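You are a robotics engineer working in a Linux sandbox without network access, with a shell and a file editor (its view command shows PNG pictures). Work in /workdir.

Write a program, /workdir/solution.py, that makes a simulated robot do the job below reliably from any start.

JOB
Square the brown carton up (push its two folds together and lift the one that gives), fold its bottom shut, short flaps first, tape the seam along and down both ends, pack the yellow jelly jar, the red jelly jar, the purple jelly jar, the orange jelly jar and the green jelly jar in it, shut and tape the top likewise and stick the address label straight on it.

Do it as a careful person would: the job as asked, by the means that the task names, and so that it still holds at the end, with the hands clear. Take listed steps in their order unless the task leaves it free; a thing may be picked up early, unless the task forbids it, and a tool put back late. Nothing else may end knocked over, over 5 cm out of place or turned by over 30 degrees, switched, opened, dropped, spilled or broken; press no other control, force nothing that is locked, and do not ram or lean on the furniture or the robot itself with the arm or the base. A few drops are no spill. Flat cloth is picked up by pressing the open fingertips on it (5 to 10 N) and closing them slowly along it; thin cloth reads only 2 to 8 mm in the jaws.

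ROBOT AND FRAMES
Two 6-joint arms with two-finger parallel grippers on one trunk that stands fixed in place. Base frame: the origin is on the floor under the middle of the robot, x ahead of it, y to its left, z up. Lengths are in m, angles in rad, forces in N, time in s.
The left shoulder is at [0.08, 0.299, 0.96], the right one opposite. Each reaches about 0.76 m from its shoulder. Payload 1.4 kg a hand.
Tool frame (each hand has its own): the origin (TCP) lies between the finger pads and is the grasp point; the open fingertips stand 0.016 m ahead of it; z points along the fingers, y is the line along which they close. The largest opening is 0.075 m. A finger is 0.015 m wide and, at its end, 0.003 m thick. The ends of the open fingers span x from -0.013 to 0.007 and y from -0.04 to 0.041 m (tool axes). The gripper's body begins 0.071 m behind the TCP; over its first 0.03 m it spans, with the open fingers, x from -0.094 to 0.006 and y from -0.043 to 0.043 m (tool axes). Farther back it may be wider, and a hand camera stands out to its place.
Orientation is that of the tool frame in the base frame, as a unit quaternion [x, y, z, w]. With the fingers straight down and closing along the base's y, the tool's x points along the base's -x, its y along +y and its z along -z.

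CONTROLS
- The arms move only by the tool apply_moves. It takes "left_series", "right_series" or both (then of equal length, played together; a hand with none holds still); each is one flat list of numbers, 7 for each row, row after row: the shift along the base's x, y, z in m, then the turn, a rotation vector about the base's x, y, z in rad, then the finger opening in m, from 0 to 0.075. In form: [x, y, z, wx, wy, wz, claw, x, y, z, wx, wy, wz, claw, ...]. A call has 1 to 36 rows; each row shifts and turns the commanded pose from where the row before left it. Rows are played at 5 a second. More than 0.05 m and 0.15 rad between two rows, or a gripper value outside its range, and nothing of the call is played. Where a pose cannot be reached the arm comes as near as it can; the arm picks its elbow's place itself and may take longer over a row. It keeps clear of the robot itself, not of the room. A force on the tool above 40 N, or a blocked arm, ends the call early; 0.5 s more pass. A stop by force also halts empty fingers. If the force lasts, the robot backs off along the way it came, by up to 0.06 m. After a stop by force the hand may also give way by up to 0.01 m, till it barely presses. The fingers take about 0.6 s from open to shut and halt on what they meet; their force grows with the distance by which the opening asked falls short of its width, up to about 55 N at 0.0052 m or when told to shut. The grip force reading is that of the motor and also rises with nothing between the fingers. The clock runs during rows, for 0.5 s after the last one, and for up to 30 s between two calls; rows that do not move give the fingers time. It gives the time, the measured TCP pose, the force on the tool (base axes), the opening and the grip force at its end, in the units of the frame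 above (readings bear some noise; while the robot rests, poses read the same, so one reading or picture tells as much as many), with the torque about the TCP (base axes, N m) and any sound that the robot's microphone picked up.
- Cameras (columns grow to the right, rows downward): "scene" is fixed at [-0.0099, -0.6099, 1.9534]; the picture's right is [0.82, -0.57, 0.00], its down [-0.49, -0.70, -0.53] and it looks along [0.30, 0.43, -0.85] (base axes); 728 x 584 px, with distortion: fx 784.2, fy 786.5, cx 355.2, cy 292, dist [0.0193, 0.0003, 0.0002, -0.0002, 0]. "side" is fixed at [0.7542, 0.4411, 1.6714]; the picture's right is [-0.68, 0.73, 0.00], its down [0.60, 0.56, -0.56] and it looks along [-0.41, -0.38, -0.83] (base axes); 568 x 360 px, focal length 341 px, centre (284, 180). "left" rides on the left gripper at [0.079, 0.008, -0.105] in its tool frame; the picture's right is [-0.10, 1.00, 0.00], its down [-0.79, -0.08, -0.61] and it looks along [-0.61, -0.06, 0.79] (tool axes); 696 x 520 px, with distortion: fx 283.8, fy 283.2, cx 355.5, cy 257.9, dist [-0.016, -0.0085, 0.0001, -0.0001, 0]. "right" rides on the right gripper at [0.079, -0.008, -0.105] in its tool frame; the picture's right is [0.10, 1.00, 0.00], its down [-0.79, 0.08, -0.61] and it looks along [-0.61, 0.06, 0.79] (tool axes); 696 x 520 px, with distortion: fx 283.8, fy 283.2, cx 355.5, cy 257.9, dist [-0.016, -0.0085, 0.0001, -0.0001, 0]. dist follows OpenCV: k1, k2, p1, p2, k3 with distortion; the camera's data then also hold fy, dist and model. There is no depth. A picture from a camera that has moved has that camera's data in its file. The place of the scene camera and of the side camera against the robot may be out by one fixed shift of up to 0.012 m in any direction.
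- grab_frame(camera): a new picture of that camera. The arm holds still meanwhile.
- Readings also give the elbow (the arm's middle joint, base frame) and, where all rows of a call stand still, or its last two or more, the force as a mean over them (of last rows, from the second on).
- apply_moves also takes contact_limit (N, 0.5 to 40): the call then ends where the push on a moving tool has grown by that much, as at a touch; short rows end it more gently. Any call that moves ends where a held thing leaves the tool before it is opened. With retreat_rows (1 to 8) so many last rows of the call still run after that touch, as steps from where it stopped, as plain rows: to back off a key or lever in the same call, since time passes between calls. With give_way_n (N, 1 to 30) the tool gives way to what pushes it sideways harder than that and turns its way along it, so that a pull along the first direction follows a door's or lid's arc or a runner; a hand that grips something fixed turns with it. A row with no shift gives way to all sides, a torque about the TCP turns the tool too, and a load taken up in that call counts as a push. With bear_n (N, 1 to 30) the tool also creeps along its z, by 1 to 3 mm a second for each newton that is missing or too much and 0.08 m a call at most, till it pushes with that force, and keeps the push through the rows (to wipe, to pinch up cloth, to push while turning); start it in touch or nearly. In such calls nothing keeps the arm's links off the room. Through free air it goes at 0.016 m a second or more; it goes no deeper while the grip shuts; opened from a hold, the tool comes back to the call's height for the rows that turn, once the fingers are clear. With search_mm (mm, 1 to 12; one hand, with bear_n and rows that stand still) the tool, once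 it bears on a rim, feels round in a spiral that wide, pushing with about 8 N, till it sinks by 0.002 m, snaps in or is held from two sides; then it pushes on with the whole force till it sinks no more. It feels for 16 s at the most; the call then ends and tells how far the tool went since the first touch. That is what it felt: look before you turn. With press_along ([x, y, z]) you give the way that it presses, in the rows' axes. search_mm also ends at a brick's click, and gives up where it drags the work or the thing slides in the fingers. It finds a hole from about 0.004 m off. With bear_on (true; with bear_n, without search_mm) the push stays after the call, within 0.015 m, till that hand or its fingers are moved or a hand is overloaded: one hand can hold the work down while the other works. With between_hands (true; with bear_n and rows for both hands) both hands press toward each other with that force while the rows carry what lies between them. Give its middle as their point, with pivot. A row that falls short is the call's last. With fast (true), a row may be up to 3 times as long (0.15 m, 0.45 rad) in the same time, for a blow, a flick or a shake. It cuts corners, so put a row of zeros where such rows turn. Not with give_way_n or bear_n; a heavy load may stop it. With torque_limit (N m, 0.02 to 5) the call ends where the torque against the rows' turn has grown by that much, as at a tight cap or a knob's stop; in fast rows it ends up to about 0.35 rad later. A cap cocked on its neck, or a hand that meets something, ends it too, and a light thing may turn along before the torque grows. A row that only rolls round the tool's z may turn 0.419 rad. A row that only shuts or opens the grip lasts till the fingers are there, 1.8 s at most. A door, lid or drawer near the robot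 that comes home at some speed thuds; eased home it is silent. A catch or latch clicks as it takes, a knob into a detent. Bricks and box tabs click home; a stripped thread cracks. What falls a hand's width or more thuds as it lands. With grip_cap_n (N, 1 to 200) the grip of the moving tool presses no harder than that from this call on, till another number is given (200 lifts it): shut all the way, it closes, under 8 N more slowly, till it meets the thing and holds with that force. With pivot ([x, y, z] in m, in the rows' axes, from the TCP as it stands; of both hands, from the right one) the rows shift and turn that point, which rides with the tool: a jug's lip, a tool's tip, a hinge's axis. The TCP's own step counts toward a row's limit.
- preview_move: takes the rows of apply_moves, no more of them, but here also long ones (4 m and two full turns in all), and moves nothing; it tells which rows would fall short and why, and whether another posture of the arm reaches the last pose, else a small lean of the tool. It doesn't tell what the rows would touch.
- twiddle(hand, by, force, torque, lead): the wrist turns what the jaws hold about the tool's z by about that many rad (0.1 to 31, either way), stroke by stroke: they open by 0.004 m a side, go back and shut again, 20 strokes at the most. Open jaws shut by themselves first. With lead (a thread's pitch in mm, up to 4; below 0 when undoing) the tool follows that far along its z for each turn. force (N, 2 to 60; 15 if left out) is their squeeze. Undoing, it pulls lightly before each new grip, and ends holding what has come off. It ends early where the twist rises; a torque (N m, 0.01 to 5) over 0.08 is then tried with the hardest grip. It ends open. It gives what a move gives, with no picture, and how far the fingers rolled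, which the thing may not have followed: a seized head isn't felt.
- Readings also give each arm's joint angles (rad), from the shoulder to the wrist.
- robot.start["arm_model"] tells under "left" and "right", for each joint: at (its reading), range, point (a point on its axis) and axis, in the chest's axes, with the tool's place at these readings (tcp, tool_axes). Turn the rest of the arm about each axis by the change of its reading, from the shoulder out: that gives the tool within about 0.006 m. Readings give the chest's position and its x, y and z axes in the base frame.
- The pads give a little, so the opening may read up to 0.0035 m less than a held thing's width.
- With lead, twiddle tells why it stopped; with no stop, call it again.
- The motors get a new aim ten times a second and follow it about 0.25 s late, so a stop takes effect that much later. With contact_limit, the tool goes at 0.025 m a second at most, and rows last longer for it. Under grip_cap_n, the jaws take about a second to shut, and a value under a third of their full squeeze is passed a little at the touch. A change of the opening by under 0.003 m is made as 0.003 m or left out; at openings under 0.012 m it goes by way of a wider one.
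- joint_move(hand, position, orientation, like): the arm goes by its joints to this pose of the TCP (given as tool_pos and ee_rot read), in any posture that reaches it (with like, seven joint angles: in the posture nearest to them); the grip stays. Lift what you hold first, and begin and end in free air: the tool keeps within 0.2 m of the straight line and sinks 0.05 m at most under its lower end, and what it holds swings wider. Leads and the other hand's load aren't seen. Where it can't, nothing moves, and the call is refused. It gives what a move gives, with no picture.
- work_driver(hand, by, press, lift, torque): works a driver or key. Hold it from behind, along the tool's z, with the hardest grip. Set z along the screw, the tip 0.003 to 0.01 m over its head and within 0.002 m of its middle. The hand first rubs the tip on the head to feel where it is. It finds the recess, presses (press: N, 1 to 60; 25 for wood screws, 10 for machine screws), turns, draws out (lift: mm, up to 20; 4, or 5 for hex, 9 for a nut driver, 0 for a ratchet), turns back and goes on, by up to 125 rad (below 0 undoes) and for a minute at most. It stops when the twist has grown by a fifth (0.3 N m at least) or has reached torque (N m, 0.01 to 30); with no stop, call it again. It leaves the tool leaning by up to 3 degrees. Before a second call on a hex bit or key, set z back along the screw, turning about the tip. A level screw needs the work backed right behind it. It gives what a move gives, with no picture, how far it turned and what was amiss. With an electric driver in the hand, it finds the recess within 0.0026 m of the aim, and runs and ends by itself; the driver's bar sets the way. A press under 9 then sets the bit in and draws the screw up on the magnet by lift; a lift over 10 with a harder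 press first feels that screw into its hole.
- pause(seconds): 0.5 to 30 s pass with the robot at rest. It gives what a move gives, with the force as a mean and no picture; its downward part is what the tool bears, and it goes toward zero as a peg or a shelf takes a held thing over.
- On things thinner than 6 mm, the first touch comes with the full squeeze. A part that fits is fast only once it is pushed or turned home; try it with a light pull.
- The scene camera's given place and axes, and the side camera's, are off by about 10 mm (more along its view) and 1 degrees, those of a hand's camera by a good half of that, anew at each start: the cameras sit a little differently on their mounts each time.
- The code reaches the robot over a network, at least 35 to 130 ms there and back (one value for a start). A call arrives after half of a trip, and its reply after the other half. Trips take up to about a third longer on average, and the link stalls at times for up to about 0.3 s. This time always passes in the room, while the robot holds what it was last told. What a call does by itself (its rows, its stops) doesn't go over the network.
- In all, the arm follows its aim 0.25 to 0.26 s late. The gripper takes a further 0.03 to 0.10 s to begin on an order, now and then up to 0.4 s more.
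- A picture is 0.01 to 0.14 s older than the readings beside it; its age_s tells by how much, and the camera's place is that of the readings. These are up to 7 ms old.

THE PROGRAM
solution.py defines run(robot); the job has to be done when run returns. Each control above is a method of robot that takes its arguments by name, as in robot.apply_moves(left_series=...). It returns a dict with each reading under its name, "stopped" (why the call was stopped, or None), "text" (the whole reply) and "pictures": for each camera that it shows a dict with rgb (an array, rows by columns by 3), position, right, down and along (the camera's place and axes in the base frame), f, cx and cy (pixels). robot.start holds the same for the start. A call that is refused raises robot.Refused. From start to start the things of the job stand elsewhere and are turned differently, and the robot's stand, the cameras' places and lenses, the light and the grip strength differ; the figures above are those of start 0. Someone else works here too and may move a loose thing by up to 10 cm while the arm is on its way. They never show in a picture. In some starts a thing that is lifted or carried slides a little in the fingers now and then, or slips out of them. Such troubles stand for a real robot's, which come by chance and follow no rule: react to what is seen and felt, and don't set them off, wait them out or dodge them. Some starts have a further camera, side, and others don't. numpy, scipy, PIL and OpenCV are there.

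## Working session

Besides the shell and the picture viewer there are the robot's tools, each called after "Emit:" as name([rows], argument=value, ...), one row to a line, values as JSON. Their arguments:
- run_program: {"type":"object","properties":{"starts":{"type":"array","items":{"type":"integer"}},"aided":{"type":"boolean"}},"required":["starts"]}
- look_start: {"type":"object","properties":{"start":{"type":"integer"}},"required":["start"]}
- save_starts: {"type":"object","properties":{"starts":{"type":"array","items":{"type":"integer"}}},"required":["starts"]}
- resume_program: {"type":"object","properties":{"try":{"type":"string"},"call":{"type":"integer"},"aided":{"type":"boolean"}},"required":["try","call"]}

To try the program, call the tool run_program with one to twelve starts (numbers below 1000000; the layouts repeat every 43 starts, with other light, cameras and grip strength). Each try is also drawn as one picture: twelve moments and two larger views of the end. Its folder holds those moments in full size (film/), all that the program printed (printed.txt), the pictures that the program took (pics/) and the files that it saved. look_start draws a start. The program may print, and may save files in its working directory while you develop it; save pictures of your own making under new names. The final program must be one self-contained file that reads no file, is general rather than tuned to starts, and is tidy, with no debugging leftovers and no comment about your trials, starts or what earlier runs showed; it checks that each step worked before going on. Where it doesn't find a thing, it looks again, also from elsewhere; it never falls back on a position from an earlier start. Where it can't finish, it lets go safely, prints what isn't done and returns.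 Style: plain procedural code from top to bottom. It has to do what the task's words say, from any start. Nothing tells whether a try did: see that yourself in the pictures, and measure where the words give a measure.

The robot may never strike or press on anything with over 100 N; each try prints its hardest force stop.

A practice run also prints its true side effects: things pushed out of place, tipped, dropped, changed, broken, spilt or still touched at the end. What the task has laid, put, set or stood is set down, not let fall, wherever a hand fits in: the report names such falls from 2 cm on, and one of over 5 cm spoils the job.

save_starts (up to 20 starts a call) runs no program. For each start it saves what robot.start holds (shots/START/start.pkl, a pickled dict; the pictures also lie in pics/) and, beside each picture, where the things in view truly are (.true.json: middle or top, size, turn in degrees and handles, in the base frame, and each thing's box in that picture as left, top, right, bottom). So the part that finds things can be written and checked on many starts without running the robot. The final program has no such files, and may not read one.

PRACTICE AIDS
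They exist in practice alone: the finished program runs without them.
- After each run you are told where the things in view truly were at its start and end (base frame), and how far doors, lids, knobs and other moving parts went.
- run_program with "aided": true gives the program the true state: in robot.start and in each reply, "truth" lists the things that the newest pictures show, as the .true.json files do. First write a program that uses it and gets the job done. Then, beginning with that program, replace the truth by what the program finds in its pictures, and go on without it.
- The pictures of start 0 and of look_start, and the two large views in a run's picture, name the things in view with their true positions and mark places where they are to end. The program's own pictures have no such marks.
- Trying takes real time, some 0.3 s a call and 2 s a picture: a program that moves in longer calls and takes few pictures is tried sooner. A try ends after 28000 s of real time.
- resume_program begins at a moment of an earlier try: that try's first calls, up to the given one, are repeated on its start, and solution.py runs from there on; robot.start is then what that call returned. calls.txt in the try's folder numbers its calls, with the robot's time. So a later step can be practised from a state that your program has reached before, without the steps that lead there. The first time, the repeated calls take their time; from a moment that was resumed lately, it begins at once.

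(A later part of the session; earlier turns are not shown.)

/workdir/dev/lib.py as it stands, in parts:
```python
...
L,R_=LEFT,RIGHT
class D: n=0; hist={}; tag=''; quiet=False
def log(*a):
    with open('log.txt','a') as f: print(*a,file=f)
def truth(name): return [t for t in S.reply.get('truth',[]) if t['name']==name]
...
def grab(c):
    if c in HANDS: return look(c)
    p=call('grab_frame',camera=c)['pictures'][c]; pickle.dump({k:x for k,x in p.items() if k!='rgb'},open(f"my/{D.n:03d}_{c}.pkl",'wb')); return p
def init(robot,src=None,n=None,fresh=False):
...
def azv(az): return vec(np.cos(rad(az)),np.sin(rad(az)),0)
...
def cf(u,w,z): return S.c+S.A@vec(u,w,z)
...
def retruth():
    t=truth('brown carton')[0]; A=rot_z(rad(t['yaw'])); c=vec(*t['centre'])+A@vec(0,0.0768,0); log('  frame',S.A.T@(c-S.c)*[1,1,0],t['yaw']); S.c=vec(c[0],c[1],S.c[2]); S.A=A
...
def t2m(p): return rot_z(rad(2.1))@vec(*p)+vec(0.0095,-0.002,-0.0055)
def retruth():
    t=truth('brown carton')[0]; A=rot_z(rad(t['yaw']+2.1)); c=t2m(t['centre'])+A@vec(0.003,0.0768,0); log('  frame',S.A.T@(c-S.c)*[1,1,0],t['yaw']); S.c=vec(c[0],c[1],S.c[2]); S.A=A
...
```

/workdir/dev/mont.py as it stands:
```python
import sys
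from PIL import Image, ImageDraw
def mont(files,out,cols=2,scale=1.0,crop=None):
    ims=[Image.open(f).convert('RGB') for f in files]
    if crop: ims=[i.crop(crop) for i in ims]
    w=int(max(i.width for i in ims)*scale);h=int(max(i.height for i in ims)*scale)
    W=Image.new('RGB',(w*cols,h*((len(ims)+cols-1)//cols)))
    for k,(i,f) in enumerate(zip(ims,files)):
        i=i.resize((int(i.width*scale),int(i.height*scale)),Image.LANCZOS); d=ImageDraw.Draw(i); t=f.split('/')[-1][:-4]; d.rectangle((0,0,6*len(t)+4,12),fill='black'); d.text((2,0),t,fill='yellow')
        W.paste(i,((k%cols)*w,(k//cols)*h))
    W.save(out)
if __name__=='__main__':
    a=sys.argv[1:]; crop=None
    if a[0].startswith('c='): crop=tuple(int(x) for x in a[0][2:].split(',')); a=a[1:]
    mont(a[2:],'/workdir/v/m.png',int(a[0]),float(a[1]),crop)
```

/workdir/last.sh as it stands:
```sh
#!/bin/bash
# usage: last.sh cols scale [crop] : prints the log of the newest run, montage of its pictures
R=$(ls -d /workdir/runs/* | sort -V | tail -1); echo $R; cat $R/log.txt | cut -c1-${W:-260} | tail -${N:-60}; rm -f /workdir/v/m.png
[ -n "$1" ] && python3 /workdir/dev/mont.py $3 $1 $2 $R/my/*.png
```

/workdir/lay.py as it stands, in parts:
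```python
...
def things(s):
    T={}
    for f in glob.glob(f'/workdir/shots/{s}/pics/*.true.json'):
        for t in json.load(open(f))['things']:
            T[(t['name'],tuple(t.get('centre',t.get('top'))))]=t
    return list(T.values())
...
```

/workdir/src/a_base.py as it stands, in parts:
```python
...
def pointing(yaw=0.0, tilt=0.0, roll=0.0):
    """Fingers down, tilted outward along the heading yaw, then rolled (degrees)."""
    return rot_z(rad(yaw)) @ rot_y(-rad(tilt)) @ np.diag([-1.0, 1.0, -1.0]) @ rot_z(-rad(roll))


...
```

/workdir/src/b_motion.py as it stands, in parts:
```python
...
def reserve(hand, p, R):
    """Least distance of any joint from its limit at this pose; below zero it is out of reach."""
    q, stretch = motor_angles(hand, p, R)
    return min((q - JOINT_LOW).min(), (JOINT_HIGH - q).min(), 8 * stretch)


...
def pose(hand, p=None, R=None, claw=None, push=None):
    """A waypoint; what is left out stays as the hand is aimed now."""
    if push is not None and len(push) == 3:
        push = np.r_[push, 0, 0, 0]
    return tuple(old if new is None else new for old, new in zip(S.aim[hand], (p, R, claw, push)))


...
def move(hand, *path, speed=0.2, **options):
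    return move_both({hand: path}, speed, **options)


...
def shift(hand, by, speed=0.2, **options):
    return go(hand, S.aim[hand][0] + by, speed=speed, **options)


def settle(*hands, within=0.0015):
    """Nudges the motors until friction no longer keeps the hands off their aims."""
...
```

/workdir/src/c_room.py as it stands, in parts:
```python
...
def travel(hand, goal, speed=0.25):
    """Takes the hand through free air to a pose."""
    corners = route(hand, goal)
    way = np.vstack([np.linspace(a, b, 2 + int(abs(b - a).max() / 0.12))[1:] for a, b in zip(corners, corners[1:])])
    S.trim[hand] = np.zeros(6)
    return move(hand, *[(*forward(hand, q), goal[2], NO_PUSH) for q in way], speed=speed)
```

View /workdir/v/m.png

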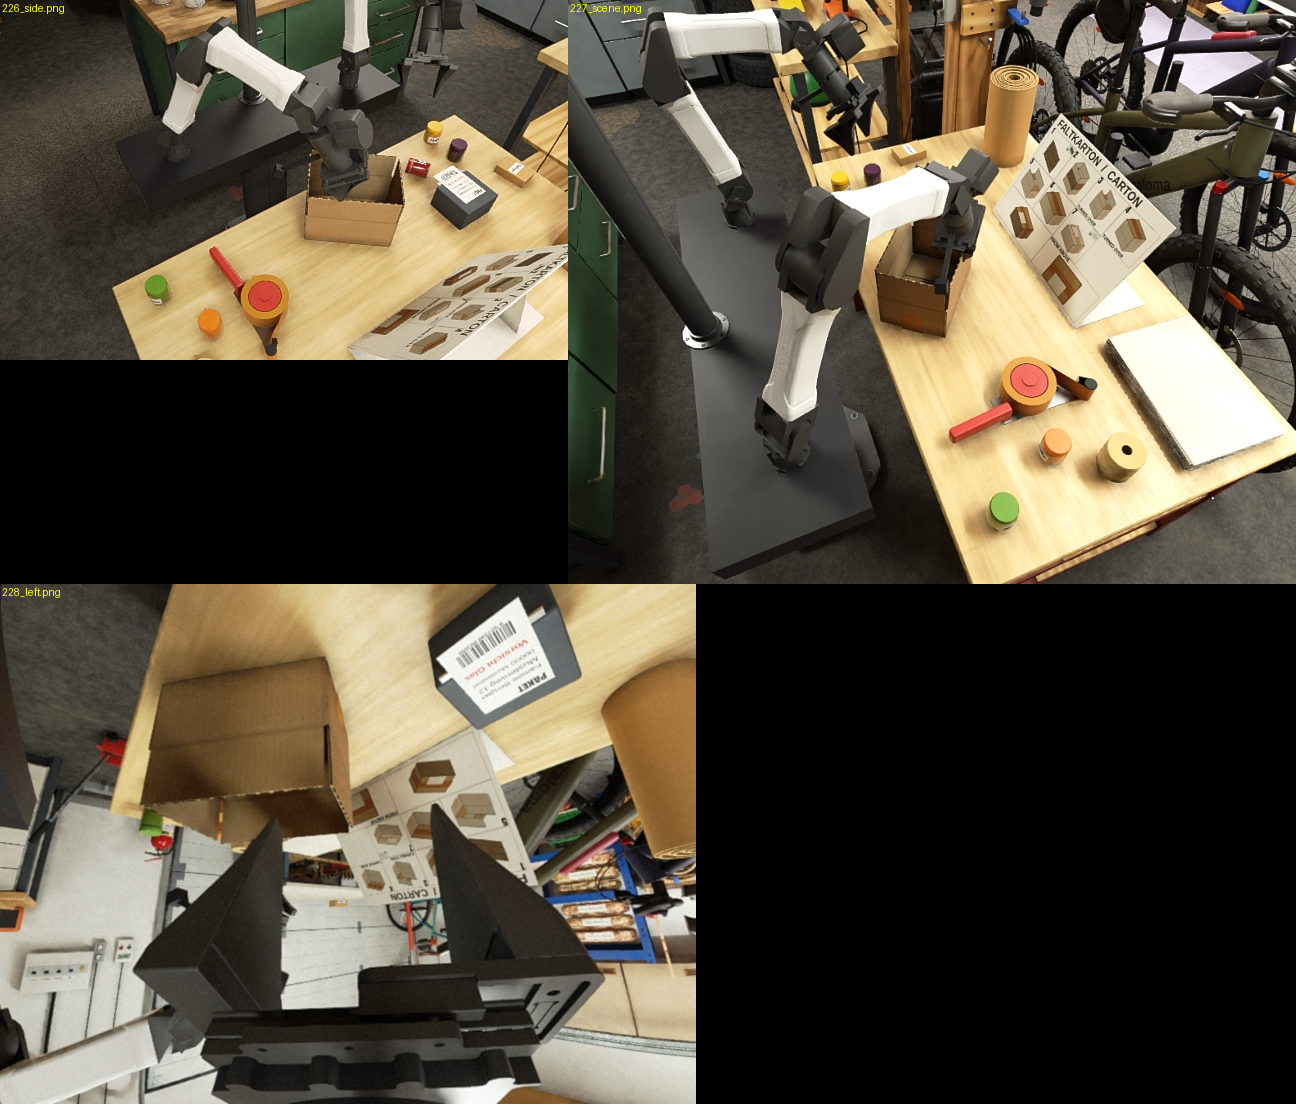

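```bash
cd /workdir; cat lay.py; cat > /tmp/a.py <<'E'
import sys; sys.path.insert(0,'/workdir/dev'); sys.path.insert(0,'/workdir')
from lib import *
import lay
S.errors={h:np.zeros(12) for h in HANDS}
for s in range(43):
    t=[x for x in lay.things(s) if x['name']=='address label'] if isinstance(lay.things(s),list) else None
    if not t: print(s,'none'); continue
    c=np.array(t[0]['centre']); yaw=t[0]['yaw']+90
    p=c-azv(yaw)*0.045
    best=[max([tl for tl in range(30,95,5) if reserve(L,p,pointing(yaw+d,tl,90))>0.12] or [0]) for d in (-45,0,45)]
    bestr=[max([tl for tl in range(30,95,5) if reserve(R_,p,pointing(yaw+d,tl,90))>0.12] or [0]) for d in (0,20,45)]
    print(s,c[:2],yaw,best,bestr,end=' | ' if s%2==0 else '\n')
E
python3 /tmp/a.py; cat runs/096*/log.txt | cut -c1-150 | head -30
```

```text
import json,glob,pickle,numpy as np
def things(s):
    T={}
    for f in glob.glob(f'/workdir/shots/{s}/pics/*.true.json'):
        for t in json.load(open(f))['things']:
            T[(t['name'],tuple(t.get('centre',t.get('top'))))]=t
    return list(T.values())
if __name__=='__main__':
  names=set()
  for s in range(43):
    T=things(s)
    d=pickle.load(open(f'shots/{s}/start.pkl','rb'))
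    g=lambda n:[t for t in T if t['name']==n]
    f=lambda n:' '.join('(%.2f,%.2f,%d)'%(*(t.get('centre') or t.get('top'))[:2],t['yaw']) for t in g(n))
    names|={t['name'] for t in T}
    print(s,'C',f('brown carton') or 'i'+f('brown carton inside'),'G',f('red tape gun'),'L',f('address label'),'J',' '.join('(%.2f,%.2f)'%tuple(t['centre'][:2]) for t in g('jelly jar')),'S' if 'side' in d['pictures'] else '-', d['pictures']['scene']['position'].round(1), 'z',g('jelly jar')[0]['foot_top_z'][0])
  print(names)
0 [0.542 0.301] 1.0 [85, 65, 0] [0, 0, 0] | 1 [0.638 0.14 ] 11.0 [85, 80, 0] [90, 90, 90]
2 [0.59  0.305] 0.0 [85, 70, 80] [0, 0, 0] | 3 [0.59  0.255] 0.0 [85, 70, 0] [0, 0, 85]
4 [0.58  0.339] -2.0 [85, 75, 75] [0, 0, 0] | 5 [0.641 0.354] 2.0 [90, 80, 85] [0, 0, 0]
6 [0.59  0.355] 0.0 [90, 75, 75] [0, 0, 0] | 7 [0.607 0.332] 11.0 [85, 75, 85] [0, 0, 0]
8 [0.59  0.255] 0.0 [85, 70, 0] [0, 0, 85] | 9 [0.509 0.27 ] -9.0 [85, 65, 0] [0, 0, 90]
10 [0.584 0.342] 4.0 [85, 70, 80] [0, 0, 0] | 11 [0.639 0.22 ] 28.0 [80, 85, 0] [0, 90, 90]
12 [0.579 0.319] -20.0 [80, 80, 70] [0, 0, 0] | 13 [0.59  0.205] 0.0 [85, 70, 85] [0, 80, 90]
14 [0.618 0.243] 5.0 [85, 75, 85] [0, 0, 85] | 15 [0.617 0.343] -12.0 [85, 80, 75] [0, 0, 0]
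16 [0.553 0.332] -33.0 [45, 85, 70] [0, 0, 0] | 17 [0.54  0.305] 0.0 [85, 65, 0] [0, 0, 0]
18 [0.585 0.27 ] 15.0 [80, 70, 0] [0, 0, 90] | 19 [0.54  0.205] 0.0 [80, 65, 85] [0, 90, 90]
20 [0.59  0.255] 0.0 [85, 70, 0] [0, 0, 85] | 21 [0.59  0.155] 0.0 [85, 75, 0] [0, 90, 90]
22 [0.648 0.364] 2.0 [90, 80, 85] [0, 0, 0] | 23 [0.586 0.25 ] -5.0 [85, 70, 80] [0, 0, 80]
24 [0.594 0.294] 4.0 [85, 70, 80] [0, 0, 0] | 25 [0.621 0.292] -10.0 [90, 80, 80] [0, 0, 0]
26 [0.624 0.265] -13.0 [90, 80, 80] [0, 0, 0] | 27 [0.53  0.321] -2.0 [85, 65, 75] [0, 0, 0]
28 [0.59  0.205] 0.0 [85, 70, 85] [0, 80, 90] | 29 [0.562 0.119] 24.0 [75, 80, 0] [90, 90, 90]
30 [0.638 0.385] -13.0 [0, 85, 80] [0, 0, 0] | 31 [0.609 0.344] 20.0 [85, 75, 0] [0, 0, 0]
32 [0.584 0.335] -8.0 [90, 75, 75] [0, 0, 0] | 33 [0.59  0.255] 0.0 [85, 70, 0] [0, 0, 85]
34 [0.58 0.36] -6.0 [90, 75, 75] [0, 0, 0] | 35 [0.608 0.156] -2.0 [85, 75, 85] [0, 90, 90]
36 [0.616 0.191] -5.0 [85, 75, 85] [0, 0, 90] | 37 [0.556 0.349] -13.0 [80, 75, 70] [0, 0, 0]
38 [0.59  0.355] 0.0 [90, 75, 75] [0, 0, 0] | 39 [0.602 0.277] -18.0 [85, 80, 75] [0, 0, 0]
40 [0.628 0.342] 1.0 [90, 75, 80] [0, 0, 0] | 41 [0.59  0.305] 0.0 [85, 70, 80] [0, 0, 0]
42 [0.617 0.231] -4.0 [90, 75, 85] [0, 0, 0] | grip [-0.197  0.021  0.001] [ 0.188  0.349 -0.236] 0.0218
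([0.489, -0.312, 0.769], 5.0, 0, [[0.397, -0.337, 0.769]])
  frame [-0.009 -0.038 -0.   ] -105.0
#189 [315] L[0.462 0.245 0.925] e[2 2 2] r1 F[0 1 2] o0 g43 R[0.386 -0.084 0.922] e[1 -1 -2] r1 F[1 0 0] o0 g31 C[0.354 0.086 0.866] y-105 t90 bb:90 f
#190 [317] L[0.465 0.229 0.886] e[9 6 23] r5 F[-4 2 11] o0 g43 R[0.389 -0.066 0.863] e[0 -3 -1] r0 F[-1 -1 3] o0 g30 C[0.354 0.086 0.866] y-105 t90 bb
#191 [318] settle L[0.466 0.229 0.885] e[11 6 21] r5 F[-7 3 20] o0 g43 R[0.39 -0.063 0.865] e[0 0 0] r0 F[0 -1 1] o0 g30 C[0.354 0.086 0.866] y-105 t9
#192 [319] settle L[0.466 0.228 0.885] e[11 6 21] r5 F[-9 4 26] o0 g43 C[0.354 0.086 0.866] y-105 t90 bb:90 fb:90 lb:90 lt:-1 lw:89 rb:90 rt:1 rw:89
#193 [320] settle L[0.466 0.228 0.882] e[10 5 18] r5 F[-9 5 28] o0 g43 C[0.354 0.086 0.866] y-105 t90 bb:90 fb:90 lb:90 lt:-1 lw:89 rb:90 rt:1 rw:89
#194 [321] settle L[0.464 0.226 0.881] e[9 4 18] r6 F[-7 4 26] o0 g43 C[0.354 0.086 0.866] y-105 t90 bb:90 fb:90 lb:90 lt:-1 lw:89 rb:90 rt:1 rw:89
#195 [323] L[0.436 0.198 0.834] e[-15 -5 -30] r5 F[2 8 3] o0 g43 R[0.397 -0.049 0.868] e[2 -5 3] r2 F[-2 -8 1] o0 g31 C[0.353 0.076 0.867] y-103 t90 b
#197 [325] L[0.414 0.192 0.85 ] e[-37 -11 -67] r16 F[2 7 -7] o0 g43 R[0.406 -0.04 0.95 ] e[11 4 33] r7 F[0 -7 -1] o0 g31 C[0.346 0.075 0.921] y-96 t95
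#198 [328] L[0.407 0.125 0.888] e[-48 -1 -57] r14 F[-1 8 -1] o0 g43 R[0.422 -0.12 0.955] e[10 3 10] r4 F[0 -6 2] o0 g30 C[0.371 0.008 0.974] y-95 t135
#200 [332] L[0.393 0.124 0.858] e[-44 -3 -38] r13 F[-5 6 -1] o0 g43 R[0.439 -0.12 0.901] e[1 7 4] r1 F[-4 -6 0] o0 g30 C[0.432 0.0 0.926] y-85 t169 bb
#202 [335] L[0.385 0.123 0.809] e[-52 -4 -15] r14 F[-1 7 4] o0 g44 R[0.446 -0.123 0.835] e[8 4 10] r3 F[-2 -8 2] o0 g30 C[0.425 -0.007 0.895] y-81 t18
#203 [338] L[0.401 0.157 0.875] e[-36 -10 -31] r12 F[-2 0 -2] o0 g43 R[0.438 -0.163 0.902] e[0 4 -5] r0 F[-1 1 -1] o0 g30 C[0.425 -0.008 0.895] y-81 t
```

```bash
cd /workdir; grep -n "" runs/096*/calls.txt | sed -n 180,190p | cut -c1-100; cat runs/096*/solution.py | tail -22; cat > solution.py <<'E'
import sys; sys.path.insert(0,'/workdir/dev')
from lib import *
def tl():
    t=truth('address label'); log('   label',t and (t[0]['centre'],t[0]['size'],t[0]['yaw'],t[0]['tilt'],t[0]['foot_top_z']))
@main
def run(robot):
    init(robot,'096',186); D.quiet=False; S.table=T
    S.box=SimpleNamespace(middle=S.c,axes=S.A,skew=90,flaps=[90]*4,under=0)
    c=t2m((0.54,0.305,0.815)); d=azv(2.1); tips=c-d*(0.057-0.014)
    R=pointing(2,58,90); p=tips-R@TIP
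    travel(L,pose(L,p-R[:,2]*0.07,R,0.03)); settle(L); grab(L); grab('side')
    go(L,p-d*0.03,speed=0.06); settle(L); grab(L); go(L,p,speed=0.04); settle(L); grab(L)
    go(L,claw=0.0); move(L,pose(L),pose(L)); grab(L); tl()
    shift(L,vec(-0.01,0,0.015),speed=0.03); grab(L); tl()
    shift(L,vec(-0.02,0,0.04),speed=0.03); grab(L); tl(); grab('side')
    shift(L,vec(-0.02,0,0.06),speed=0.04); grab(L); tl(); grab('side')
E
python3 dev/dry.py
```

```text
180:180 296.9 s apply_moves
181:181 301.2 s apply_moves
182:182 305.7 s apply_moves
183:183 306.7 s apply_moves
184:184 308.0 s apply_moves
185:185 309.0 s apply_moves
186:186 310.4 s apply_moves
187:187 312.1 s apply_moves
188:188 312.2 s grab_frame
189:189 315.4 s apply_moves
190:190 316.9 s apply_moves
import sys; sys.path.insert(0,'/workdir/dev')
from lib import *
@main
def run(robot):
    init(robot,'095',166); D.quiet=True
    move(R_,*swing(R_,pose(R_,vec(0.33,-0.3,1.05),pointing(40,45,0),0.06)))
    handover(L,R_); move(L,*swing(L,pose(L,vec(0.36,0.3,1.0),pointing(-40,45,0),0.0))); putgun(); grab('scene'); log(tgun()); retruth(); D.quiet=False
    g={L:sqgrip(L,80,40,90),R_:sqgrip(R_,76,40,270)}; c=cf(0,0,-0.05); A=S.A
    pre=squeeze(c+EZ*0.06,A,g,gap=0.04); move_both({h:swing(h,pre[h]) for h in HANDS})
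    move_both(paths(squeeze(c,A,g,gap=0.02)),speed=0.1); settle(L,R_)
    move_both(paths(squeeze(c,A,g),squeeze(c,A,g,7),squeeze(c,A,g,7)),speed=0.04); grab('scene')
    st=lambda a,x,y,z,az,f=7,gap=0: squeeze(vec(x,y,T+z),rot_z(rad(az))@rot_x(-rad(a)),g,f,gap)
    az=np.degrees(np.arctan2(A[1,0],A[0,0]))
    move_both(paths(st(0,c[0],c[1],0.18,az)),speed=0.06)
    move_both(paths(st(22,0.44,0.02,0.2,(az-100)/2),st(45,0.44,0,0.2,-100)),speed=0.06); grab('scene')
    move_both(paths(st(68,0.43,0,0.19,-92),st(90,0.435,0,0.15,-90)),speed=0.06); grab('scene')
    move_both(paths(st(90,0.435,0,0.078,-90)),speed=0.05)
    move_both(paths(st(90,0.435,0,0.078,-90,0),st(90,0.435,0,0.078,-90,0,0.02),st(90,0.435,0,0.16,-90,0,0.04)),speed=0.05); grab('scene'); grab('side')

dry: calls 204 time 14
```

Emit:
resume_program(try="runs/096_start17", call=186, aided=true)

```text
start 17: the program ran to its end; ended at 332 s after 20 calls; force stops 0; side effects: pc label is still touched; picture: runs/099_start17/film.png
truly, at the start (base frame, m): brown carton middle [0.445, 0.085, 0.742], turned -90.0 degrees; jelly jar middle [0.331, 0.439, 0.772], turned 65.0 degrees; brown carton inside top [0.4, 0.085, 0.818], turned -90.0 degrees; jelly jar middle [0.409, 0.342, 0.772], turned -115.0 degrees; jelly jar middle [0.426, 0.441, 0.772], turned -154.0 degrees; jelly jar middle [0.51, -0.43, 0.772], turned -110.0 degrees; jelly jar middle [0.369, -0.496, 0.772], turned 27.0 degrees; address label middle [0.54, 0.305, 0.815], turned -90.0 degrees; red tape gun middle [0.489, -0.303, 0.769], turned 5.0 degrees; parcel twine middle [0.61, -0.49, 0.778], turned -90.0 degrees; brown carton right bottom flap middle [0.36, -0.1, 0.744], turned to -0.0 degrees (shut 90.0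, open 0.0); gift tag box middle [0.57, 0.535, 0.755], turned -82.0 degrees; brown carton right wall middle [0.445, -0.1, 0.744], turned to 2.0 degrees (shut 90.0, open 0.0); brown carton back bottom flap middle [0.356, -0.065, 0.751], turned to 0.0 degrees (shut 90.0, open 0.0); brown carton back wall middle [0.445, -0.065, 0.751], turned to 178.0 degrees (shut 90.0, open 0.0); label feeder middle [0.566, 0.305, 0.777], turned -90.0 degrees
truly, at the end (base frame, m): jelly jar middle [0.331, 0.439, 0.772], turned 65.0 degrees; brown carton inside top [0.428, 0.066, 0.911], turned -105.0 degrees; jelly jar middle [0.409, 0.342, 0.772], turned -115.0 degrees; jelly jar middle [0.426, 0.441, 0.772], turned -154.0 degrees; jelly jar middle [0.51, -0.43, 0.772], turned -110.0 degrees; jelly jar middle [0.369, -0.496, 0.772], turned 27.0 degrees; address label middle [0.476, 0.306, 0.895], turned -89.0 degrees; red tape gun middle [0.489, -0.312, 0.769], turned 5.0 degrees; label feeder middle [0.566, 0.305, 0.777], turned -90.0 degrees; brown carton front bottom flap middle [0.39, 0.076, 0.917], turned to 90.2 degrees (shut 90.0, open 0.0); parcel twine middle [0.61, -0.49, 0.778], turned -90.0 degrees; brown carton back bottom flap middle [0.464, 0.054, 0.917], turned to 90.1 degrees (shut 90.0, open 0.0); brown carton back wall middle [0.501, 0.044, 0.866], turned to 90.9 degrees (shut 90.0, open 0.0); brown carton right top flap middle [0.398, -0.042, 0.782], turned to 1.3 degrees (shut 90.0, open 0.0); brown carton right wall middle [0.398, -0.043, 0.866], turned to 89.1 degrees (shut 90.0, open 0.0); brown carton back top flap middle [0.502, 0.043, 0.778], turned to -1.6 degrees (shut 90.0, open 0.0)
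truly, parts that move: brown carton right bottom flap turns from 90 (shut) to 0 (open) degrees: -0 at the start, -0 to 89.9 on the way, 89.9 at the end; brown carton right wall turns from 90 (shut) to 0 (open) degrees: 2 at the start, 2 to 89.1 on the way, 89.1 at the end; brown carton back bottom flap turns from 90 (shut) to 0 (open) degrees: 0 at the start, 0 to 90.1 on the way, 90.1 at the end; brown carton back wall turns from 90 (shut) to 0 (open) degrees: 178 at the start, 90.9 to 178 on the way, 90.9 at the end; brown carton front bottom flap turns from 90 (shut) to 0 (open) degrees: 90.2 at the start, 90.2 to 90.2 on the way, 90.2 at the end; brown carton left bottom flap turns from 90 (shut) to 0 (open) degrees: 89.9 at the start, 89.9 to 89.9 on the way, 89.9 at the end; brown carton right top flap turns from 90 (shut) to 0 (open) degrees: 1.3 at the start, 1.3 to 1.3 on the way, 1.3 at the end; brown carton front top flap turns from 90 (shut) to 0 (open) degrees: 0.9 at the start, 0.9 to 0.9 on the way, 0.9 at the end
```

```bash
cd /workdir; W=130 ./last.sh 3 0.7
```

```text
/workdir/runs/099_start17
#187 [315] L[0.423 0.318 0.855] e[1 0 0] r1 F[2 0 -2] o30 g0 C[0.354 0.086 0.866] y-105 t90 bb:90 bw:91 fb:90 ft:1 lb:90
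#190 [318] L[0.45 0.323 0.818] e[-1 3 0] r0 F[-1 0 2] o30 g0 C[0.354 0.086 0.866] y-105 t90 bb:90 bw:91 fb:90 ft:1
#191 [319] settle L[0.451 0.32 0.818] e[0 0 0] r0 F[0 0 0] o30 g0 C[0.354 0.086 0.866] y-105 t90 bb:90 bw:91 fb:90 ft:1
#193 [320] L[0.482 0.322 0.82 ] e[1 1 2] r0 F[-2 1 1] o30 g0 C[0.354 0.086 0.866] y-105 t90 bt:-2 bw:91 fb:90 ft:1
#194 [322] settle L[0.482 0.32 0.818] e[1 -1 0] r0 F[0 0 1] o30 g0 C[0.354 0.086 0.866] y-105 t90 bt:-2 bw:91 fb:90 ft:1
#196 [323] L[0.485 0.32 0.828] e[4 -1 10] r2 F[-2 0 2] o0 g56 C[0.354 0.086 0.866] y-105 t90 bb:90 bw:91 fb:90 ft:1
#197 [324] L[0.485 0.32 0.828] e[4 -1 10] r2 F[-4 1 3] o0 g57 C[0.354 0.086 0.866] y-105 t90 bb:90 bw:91 fb:90 ft:1
   label ([0.542, 0.305, 0.825], [0.076, 0.114, 0.0], -89.0, 0, [0.815, 0.834])
#199 [326] L[0.474 0.317 0.832] e[2 -3 -1] r0 F[2 0 -2] o0 g55 C[0.354 0.086 0.866] y-105 t90 bb:90 bw:91 fb:90 ft:1
   label ([0.531, 0.304, 0.826], [0.076, 0.114, 0.0], -89.0, 4, [0.815, 0.838])
#201 [329] L[0.455 0.319 0.871] e[3 -2 -2] r0 F[1 0 -2] o0 g56 C[0.354 0.086 0.866] y-105 t90 bb:90 bt:-2 bw:91 fb:90 ft:1
   label ([0.505, 0.305, 0.845], [0.076, 0.114, 0.0], -89.0, 33, [0.815, 0.875])
#204 [332] L[0.432 0.318 0.928] e[1 -2 -5] r0 F[0 0 -1] o0 g56 C[0.354 0.086 0.866] y-105 t90 bb:90 bw:91 fb:90 ft:1 rt:1
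   label ([0.476, 0.306, 0.895], [0.076, 0.114, 0.0], -89.0, 44, [0.858, 0.933])
```

View /workdir/v/m.png

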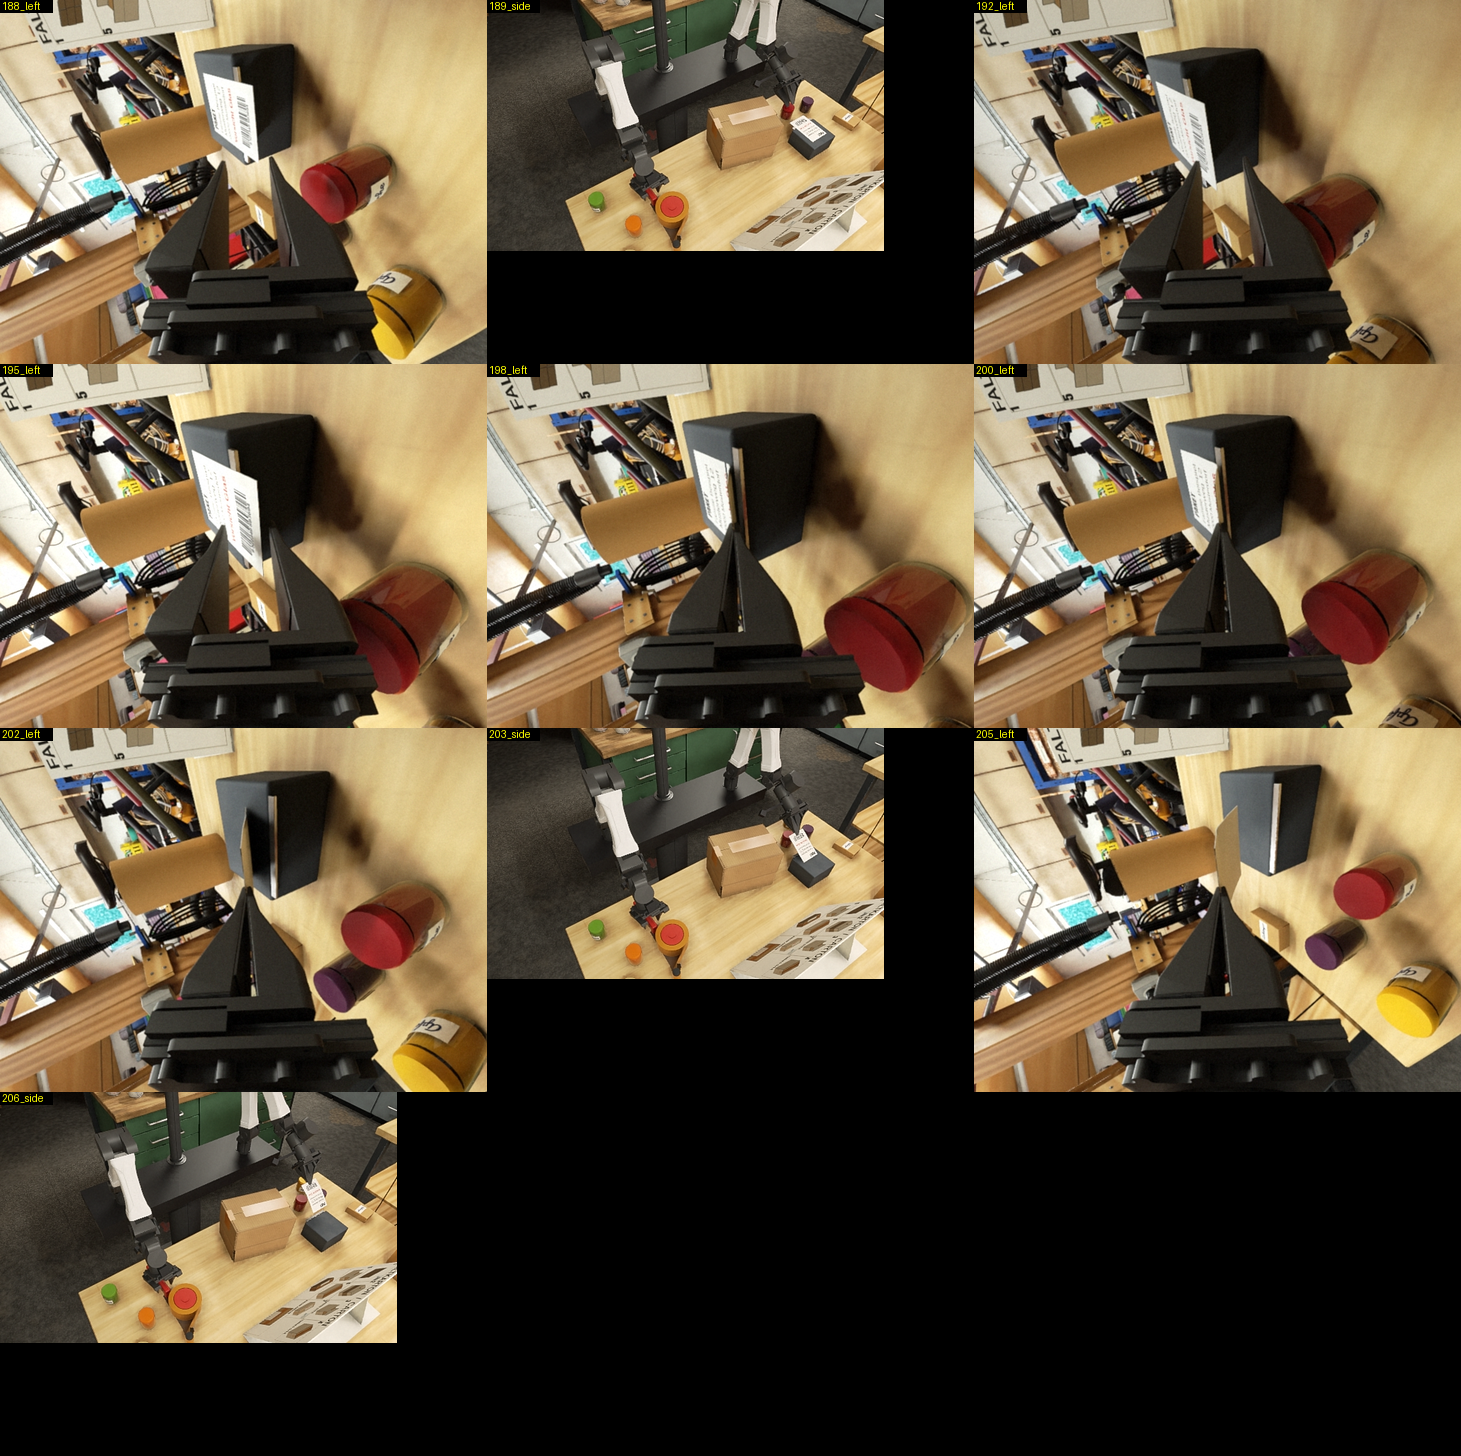

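```bash
cd /workdir; cat > solution.py <<'E'
import sys; sys.path.insert(0,'/workdir/dev')
from lib import *
def tl():
    t=truth('address label'); log('   label',t and (t[0]['centre'],t[0]['yaw'],t[0]['tilt'],t[0]['foot_top_z']))
@main
def run(robot):
    init(robot,'099',206); D.quiet=False; S.table=T; retruth()
    d=azv(-13); R=pointing(-13,68,90); end=cf(-0.02,0.055,0.004)
    def at(a,up=0): return pose(L,end+EZ*up-d*0.1*np.cos(rad(a))+EZ*0.1*np.sin(rad(a))-R@TIP,R,0.0)
    shift(L,EZ*0.12); travel(L,at(34,0.03)); settle(L); grab(L); tl()
    move(L,at(34),at(25),speed=0.04); grab(L); tl()
    move(L,at(15),at(6),speed=0.04); settle(L); grab(L); tl(); grab('side')
    go(L,claw=0.012); move(L,pose(L),pose(L)); grab(L); tl()
    shift(L,-d*0.03+EZ*0.005,speed=0.03); grab(L); tl()
    shift(L,-d*0.03+EZ*0.04,speed=0.03); grab(L); tl(); grab('side')
E
python3 dev/dry.py
```

```text
dry: calls 222 time 12
```

Emit:
resume_program(try="runs/099_start17", call=206, aided=true)

```text
start 17: the program ran to its end; ended at 350 s after 17 calls; force stops 0; side effects: pc label is still touched; picture: runs/100_start17/film.png
truly, at the start (base frame, m): brown carton middle [0.445, 0.085, 0.742], turned -90.0 degrees; jelly jar middle [0.331, 0.439, 0.772], turned 65.0 degrees; brown carton inside top [0.4, 0.085, 0.818], turned -90.0 degrees; jelly jar middle [0.409, 0.342, 0.772], turned -115.0 degrees; jelly jar middle [0.426, 0.441, 0.772], turned -154.0 degrees; jelly jar middle [0.51, -0.43, 0.772], turned -110.0 degrees; jelly jar middle [0.369, -0.496, 0.772], turned 27.0 degrees; address label middle [0.54, 0.305, 0.815], turned -90.0 degrees; red tape gun middle [0.489, -0.303, 0.769], turned 5.0 degrees; parcel twine middle [0.61, -0.49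, 0.778], turned -90.0 degrees; brown carton right bottom flap middle [0.36, -0.1, 0.744], turned to -0.0 degrees (shut 90.0, open 0.0); gift tag box middle [0.57, 0.535, 0.755], turned -82.0 degrees; brown carton right wall middle [0.445, -0.1, 0.744], turned to 2.0 degrees (shut 90.0, open 0.0); brown carton back bottom flap middle [0.356, -0.065, 0.751], turned to 0.0 degrees (shut 90.0, open 0.0); brown carton back wall middle [0.445, -0.065, 0.751], turned to 178.0 degrees (shut 90.0, open 0.0); label feeder middle [0.566, 0.305, 0.777], turned -90.0 degrees
truly, at the end (base frame, m): brown carton middle [0.291, 0.092, 0.866], turned -80.0 degrees; jelly jar middle [0.331, 0.439, 0.772], turned 65.0 degrees; brown carton inside top [0.367, 0.105, 0.911], turned -80.0 degrees; jelly jar middle [0.409, 0.342, 0.772], turned -115.0 degrees; jelly jar middle [0.426, 0.441, 0.772], turned -154.0 degrees; jelly jar middle [0.51, -0.43, 0.772], turned -110.0 degrees; jelly jar middle [0.369, -0.496, 0.772], turned 27.0 degrees; address label middle [0.371, 0.124, 0.946], turned -79.0 degrees; brown carton front bottom flap middle [0.329, 0.099, 0.917], turned to 90.2 degrees (shut 90.0, open 0.0); red tape gun middle [0.489, -0.312, 0.769], turned 5.0 degrees; brown carton back bottom flap middle [0.406, 0.11, 0.917], turned to 90.0 degrees (shut 90.0, open 0.0); brown carton right bottom flap middle [0.381, 0.032, 0.913], turned to 89.8 degrees (shut 90.0, open 0.0); brown carton back wall middle [0.443, 0.116, 0.866], turned to 90.9 degrees (shut 90.0, open 0.0); brown carton right wall middle [0.387, -0.006, 0.866], turned to 89.1 degrees (shut 90.0, open 0.0); brown carton front top flap middle [0.292, 0.092, 0.778], turned to 0.9 degrees (shut 90.0, open 0.0);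 parcel twine middle [0.61, -0.49, 0.778], turned -90.0 degrees
truly, parts that move: brown carton right bottom flap turns from 90 (shut) to 0 (open) degrees: -0 at the start, -0 to 89.9 on the way, 89.8 at the end; brown carton right wall turns from 90 (shut) to 0 (open) degrees: 2 at the start, 2 to 89.1 on the way, 89.1 at the end; brown carton back bottom flap turns from 90 (shut) to 0 (open) degrees: 0 at the start, 0 to 90.1 on the way, 90 at the end; brown carton back wall turns from 90 (shut) to 0 (open) degrees: 178 at the start, 90.9 to 178 on the way, 90.9 at the end; brown carton left bottom flap turns from 90 (shut) to 0 (open) degrees: 89.9 at the start, 89.9 to 89.9 on the way, 89.9 at the end; brown carton left wall turns from 90 (shut) to 0 (open) degrees: 89.1 at the start, 89.1 to 89.1 on the way, 89.1 at the end; brown carton front bottom flap turns from 90 (shut) to 0 (open) degrees: 90.2 at the start, 90.2 to 90.2 on the way, 90.2 at the end; brown carton left top flap turns from 90 (shut) to 0 (open) degrees: -1.3 at the start, -1.3 to -1.3 on the way, -1.3 at the end
```

```bash
cd /workdir; W=100 ./last.sh 4 0.55
```

```text
/workdir/runs/100_start17
  frame [-0.009 -0.038 -0.   ] -105.0
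#207 [334] L[0.434 0.319 1.047] e[2 -2 -6] r1 F[-3 0 -2] o0 g56 C[0.354 0.086 0.866] y-105 t90 bb:90
#208 [336] L[0.399 0.111 1.009] e[2 5 2] r0 F[1 0 2] o0 g56 C[0.354 0.086 0.866] y-105 t90 bb:90 bw:
#209 [337] settle L[0.397 0.106 1.008] e[0 0 0] r0 F[0 1 0] o0 g56 C[0.354 0.086 0.866] y-105 t90 bb
   label ([0.438, 0.082, 0.982], -104.0, 36, [0.951, 1.012])
#211 [339] L[0.39 0.108 0.964] e[0 1 0] r0 F[1 -1 1] o0 g56 C[0.354 0.086 0.866] y-105 t90 bb:90 bw:
   label ([0.435, 0.083, 0.944], -104.0, 28, [0.919, 0.968])
#213 [342] L[0.381 0.11 0.933] e[0 0 1] r0 F[-2 2 1] o0 g56 C[0.354 0.086 0.866] y-105 t90 bb:90 bw:
   label ([0.431, 0.084, 0.928], -104.0, 4, [0.919, 0.937])
#216 [343] L[0.38 0.11 0.932] e[-1 0 0] r0 F[0 0 1] o12 g0 C[0.353 0.086 0.866] y-105 t90 bb:90 bw:9
#217 [344] L[0.38 0.11 0.932] e[-1 0 0] r0 F[0 0 1] o12 g0 C[0.353 0.086 0.866] y-105 t90 bb:90 bw:9
   label ([0.429, 0.085, 0.925], -104.0, 2, [0.919, 0.931])
#219 [347] L[0.354 0.117 0.938] e[2 1 1] r0 F[4 -2 -2] o12 g0 C[0.33 0.09 0.866] y-96 t90 bb:90 bw:9
   label ([0.406, 0.101, 0.929], -95.0, 11, [0.919, 0.938])
#221 [350] L[0.322 0.126 0.971] e[0 3 -6] r1 F[1 1 -2] o12 g0 C[0.291 0.092 0.866] y-80 t90 bb:90 bw
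   label ([0.371, 0.124, 0.946], -79.0, 47, [0.919, 0.972])
```

View /workdir/v/m.png

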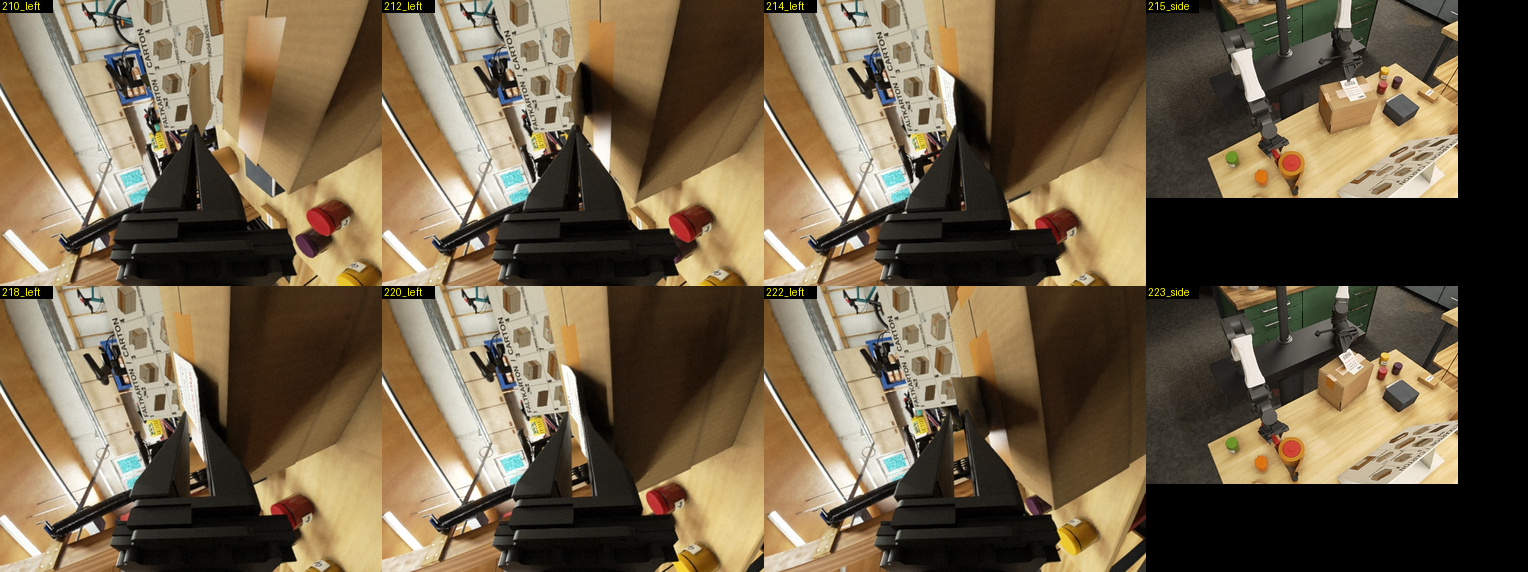

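```bash
cd /workdir; cat > solution.py <<'E'
import sys; sys.path.insert(0,'/workdir/dev')
from lib import *
def tl():
    t=truth('address label'); log('   label',t and (t[0]['centre'],t[0]['yaw'],t[0]['tilt'],t[0]['foot_top_z']))
@main
def run(robot):
    init(robot,'100',215); D.quiet=False; S.table=T
    S.box.middle=S.c
    d=azv(-13); end=cf(-0.02,0.055,0.006); R=pointing(50,35,0)
    def at(s,up=0,f=0): return pose(R_,end-d*s+EZ*up-R@TIP,R,0.0,-EZ*f)
    travel(R_,at(0.02,0.04)); settle(R_); move(R_,at(0.02),at(0.02,0,6),speed=0.04); tl()
    move(R_,at(0.05,0,6),at(0.05,0,12),speed=0.04); tl(); grab(L)
    go(L,claw=0.012); move(L,pose(L),pose(L)); tl()
    for i in range(4): shift(L,-d*0.012,speed=0.03); tl()
    grab(L); shift(L,-d*0.03+EZ*0.03,speed=0.03); grab(L); tl(); grab('side')
    move(R_,at(0.05,0,5),at(0.108,0,5),speed=0.04); tl(); grab(L); move(R_,at(0.108,0.05)); tl(); grab(L); grab(R_)
E
python3 dev/dry.py
```

```text
dry: calls 234 time 19
```

Emit:
resume_program(try="runs/100_start17", call=215, aided=true)

```text
start 17: the program ran to its end; ended at 370 s after 23 calls; force stops 0; side effects: pc gun is still touched; picture: runs/101_start17/film.png
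truly, at the start (base frame, m): brown carton middle [0.445, 0.085, 0.742], turned -90.0 degrees; jelly jar middle [0.331, 0.439, 0.772], turned 65.0 degrees; brown carton inside top [0.4, 0.085, 0.818], turned -90.0 degrees; jelly jar middle [0.409, 0.342, 0.772], turned -115.0 degrees; jelly jar middle [0.426, 0.441, 0.772], turned -154.0 degrees; jelly jar middle [0.51, -0.43, 0.772], turned -110.0 degrees; jelly jar middle [0.369, -0.496, 0.772], turned 27.0 degrees; address label middle [0.54, 0.305, 0.815], turned -90.0 degrees; red tape gun middle [0.489, -0.303, 0.769], turned 5.0 degrees; parcel twine middle [0.61, -0.49, 0.778], turned -90.0 degrees; brown carton right bottom flap middle [0.36, -0.1, 0.744], turned to -0.0 degrees (shut 90.0, open 0.0); gift tag box middle [0.57, 0.535, 0.755], turned -82.0 degrees; brown carton right wall middle [0.445, -0.1, 0.744], turned to 2.0 degrees (shut 90.0, open 0.0); brown carton back bottom flap middle [0.356, -0.065, 0.751], turned to 0.0 degrees (shut 90.0, open 0.0); brown carton back wall middle [0.445, -0.065, 0.751], turned to 178.0 degrees (shut 90.0, open 0.0); label feeder middle [0.566, 0.305, 0.777], turned -90.0 degrees
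truly, at the end (base frame, m): brown carton middle [0.353, 0.087, 0.866], turned -105.0 degrees; jelly jar middle [0.331, 0.439, 0.772], turned 65.0 degrees; brown carton inside top [0.427, 0.067, 0.911], turned -105.0 degrees; jelly jar middle [0.409, 0.342, 0.772], turned -115.0 degrees; jelly jar middle [0.426, 0.441, 0.772], turned -154.0 degrees; jelly jar middle [0.51, -0.43, 0.772], turned -110.0 degrees; jelly jar middle [0.369, -0.496, 0.772], turned 27.0 degrees; address label middle [0.429, 0.086, 0.919], turned -104.0 degrees; brown carton front bottom flap middle [0.39, 0.077, 0.917], turned to 90.1 degrees (shut 90.0, open 0.0); red tape gun middle [0.394, 0.141, 0.982], turned 48.0 degrees; brown carton back bottom flap middle [0.464, 0.055, 0.917], turned to 90.1 degrees (shut 90.0, open 0.0); brown carton right bottom flap middle [0.408, -0.005, 0.913], turned to 89.8 degrees (shut 90.0, open 0.0); brown carton right wall middle [0.398, -0.042, 0.866], turned to 89.1 degrees (shut 90.0, open 0.0); brown carton back wall middle [0.501, 0.045, 0.866], turned to 90.9 degrees (shut 90.0, open 0.0); brown carton front top flap middle [0.354, 0.087, 0.778], turned to 1.0 degrees (shut 90.0, open 0.0); brown carton left top flap middle [0.456, 0.175, 0.782], turned to -1.2 degrees (shut 90.0, open 0.0)
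truly, parts that move: brown carton right bottom flap turns from 90 (shut) to 0 (open) degrees: -0 at the start, -0 to 89.9 on the way, 89.8 at the end; brown carton right wall turns from 90 (shut) to 0 (open) degrees: 2 at the start, 2 to 89.1 on the way, 89.1 at the end; brown carton back bottom flap turns from 90 (shut) to 0 (open) degrees: 0 at the start, 0 to 90.1 on the way, 90.1 at the end; brown carton back wall turns from 90 (shut) to 0 (open) degrees: 178 at the start, 90.9 to 178 on the way, 90.9 at the end; brown carton front bottom flap turns from 90 (shut) to 0 (open) degrees: 90.2 at the start, 90.1 to 90.2 on the way, 90.1 at the end; brown carton right top flap turns from 90 (shut) to 0 (open) degrees: 1.3 at the start, 1.2 to 1.3 on the way, 1.2 at the end; brown carton back top flap turns from 90 (shut) to 0 (open) degrees: -1.6 at the start, -2.9 to -0.3 on the way, -2.9 at the end; brown carton front top flap turns from 90 (shut) to 0 (open) degrees: 1.4 at the start, 1 to 8.2 on the way, 1 at the end
```

```bash
cd /workdir; W=100 ./last.sh 4 0.55
```

```text
/workdir/runs/101_start17
#216 [347] R[0.457 0.069 0.953] e[-10 -12 -18] r5 F[-2 -2 -2] o22 g56 bb:90 bt:-0 bw:91 fb:90 rb:90 
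#217 [348] settle R[0.462 0.075 0.954] e[-5 -7 -16] r3 F[0 -1 -4] o22 g56 bb:90 bt:-0 bw:91 fb:90 rb
#218 [349] settle R[0.466 0.079 0.963] e[-1 -2 -8] r1 F[-2 0 -4] o22 g56 bb:90 bt:-0 bw:91 fb:90 rb:
#219 [350] settle R[0.466 0.082 0.966] e[-1 0 -5] r1 F[0 1 -6] o22 g56 bb:90 bt:-0 bw:91 fb:90 rb:90
#220 [351] settle R[0.467 0.082 0.973] e[0 1 2] r0 F[2 2 -3] o22 g56 bb:90 bt:-0 bw:91 fb:90 rb:90 r
#221 [353] R[0.468 0.084 0.95 ] e[1 2 20] r2 F[3 3 8] o22 g56 bb:90 bt:-0 bw:91 fb:90 rb:90 rt:1 rw:
   label ([0.43, 0.085, 0.926], -104.0, 0, [0.919, 0.934])
#222 [355] R[0.462 0.084 0.952] e[24 -4 21] r6 F[5 0 13] o22 g56 bb:90 bt:-0 bw:91 fb:90 rb:90 rt:1 
   label ([0.43, 0.085, 0.926], -104.0, 0, [0.919, 0.934])
#224 [356] L[0.38 0.111 0.93 ] e[-2 1 -2] r0 F[-1 1 2] o12 g0 C[0.352 0.087 0.866] y-105 t90 bb:90 b
#225 [357] L[0.38 0.111 0.93 ] e[-2 1 -2] r0 F[-1 1 1] o12 g0 C[0.351 0.087 0.866] y-105 t90 bb:90 b
   label ([0.428, 0.086, 0.924], -104.0, 0, [0.919, 0.93])
#226 [358] L[0.369 0.113 0.93 ] e[0 1 -2] r0 F[2 0 -1] o12 g0 C[0.351 0.088 0.866] y-105 t90 bb:90 b
   label ([0.427, 0.086, 0.922], -104.0, 0, [0.919, 0.926])
#227 [360] L[0.358 0.116 0.931] e[0 1 -1] r0 F[2 -1 -1] o12 g0 C[0.35 0.088 0.866] y-105 t90 bb:90 b
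   label ([0.426, 0.086, 0.919], -104.0, 0, [0.919, 0.919])
#228 [361] L[0.347 0.118 0.933] e[1 0 1] r1 F[2 0 0] o12 g0 C[0.35 0.088 0.866] y-105 t90 bb:90 bt:-
   label ([0.426, 0.086, 0.919], -104.0, 0, [0.919, 0.919])
#229 [362] L[0.335 0.121 0.931] e[1 1 -1] r0 F[2 0 0] o12 g0 C[0.35 0.088 0.866] y-105 t90 bb:90 bt:
   label ([0.426, 0.086, 0.919], -104.0, 0, [0.919, 0.919])
#231 [364] L[0.305 0.129 0.959] e[0 2 -3] r0 F[1 0 -3] o12 g0 C[0.348 0.088 0.866] y-105 t90 bb:90 b
   label ([0.424, 0.087, 0.919], -104.0, 0, [0.919, 0.919])
#234 [368] R[0.397 0.108 0.951] e[16 6 20] r5 F[3 0 4] o22 g56 C[0.341 0.09 0.866] y-105 t89 bb:90 b
   label ([0.416, 0.089, 0.92], -104.0, 1, [0.918, 0.921])
#236 [370] R[0.382 0.1 0.983] e[1 -1 2] r1 F[-4 -3 -8] o22 g56 C[0.353 0.087 0.866] y-105 t90 bb:90 
   label ([0.429, 0.086, 0.919], -104.0, 0, [0.919, 0.919])
```

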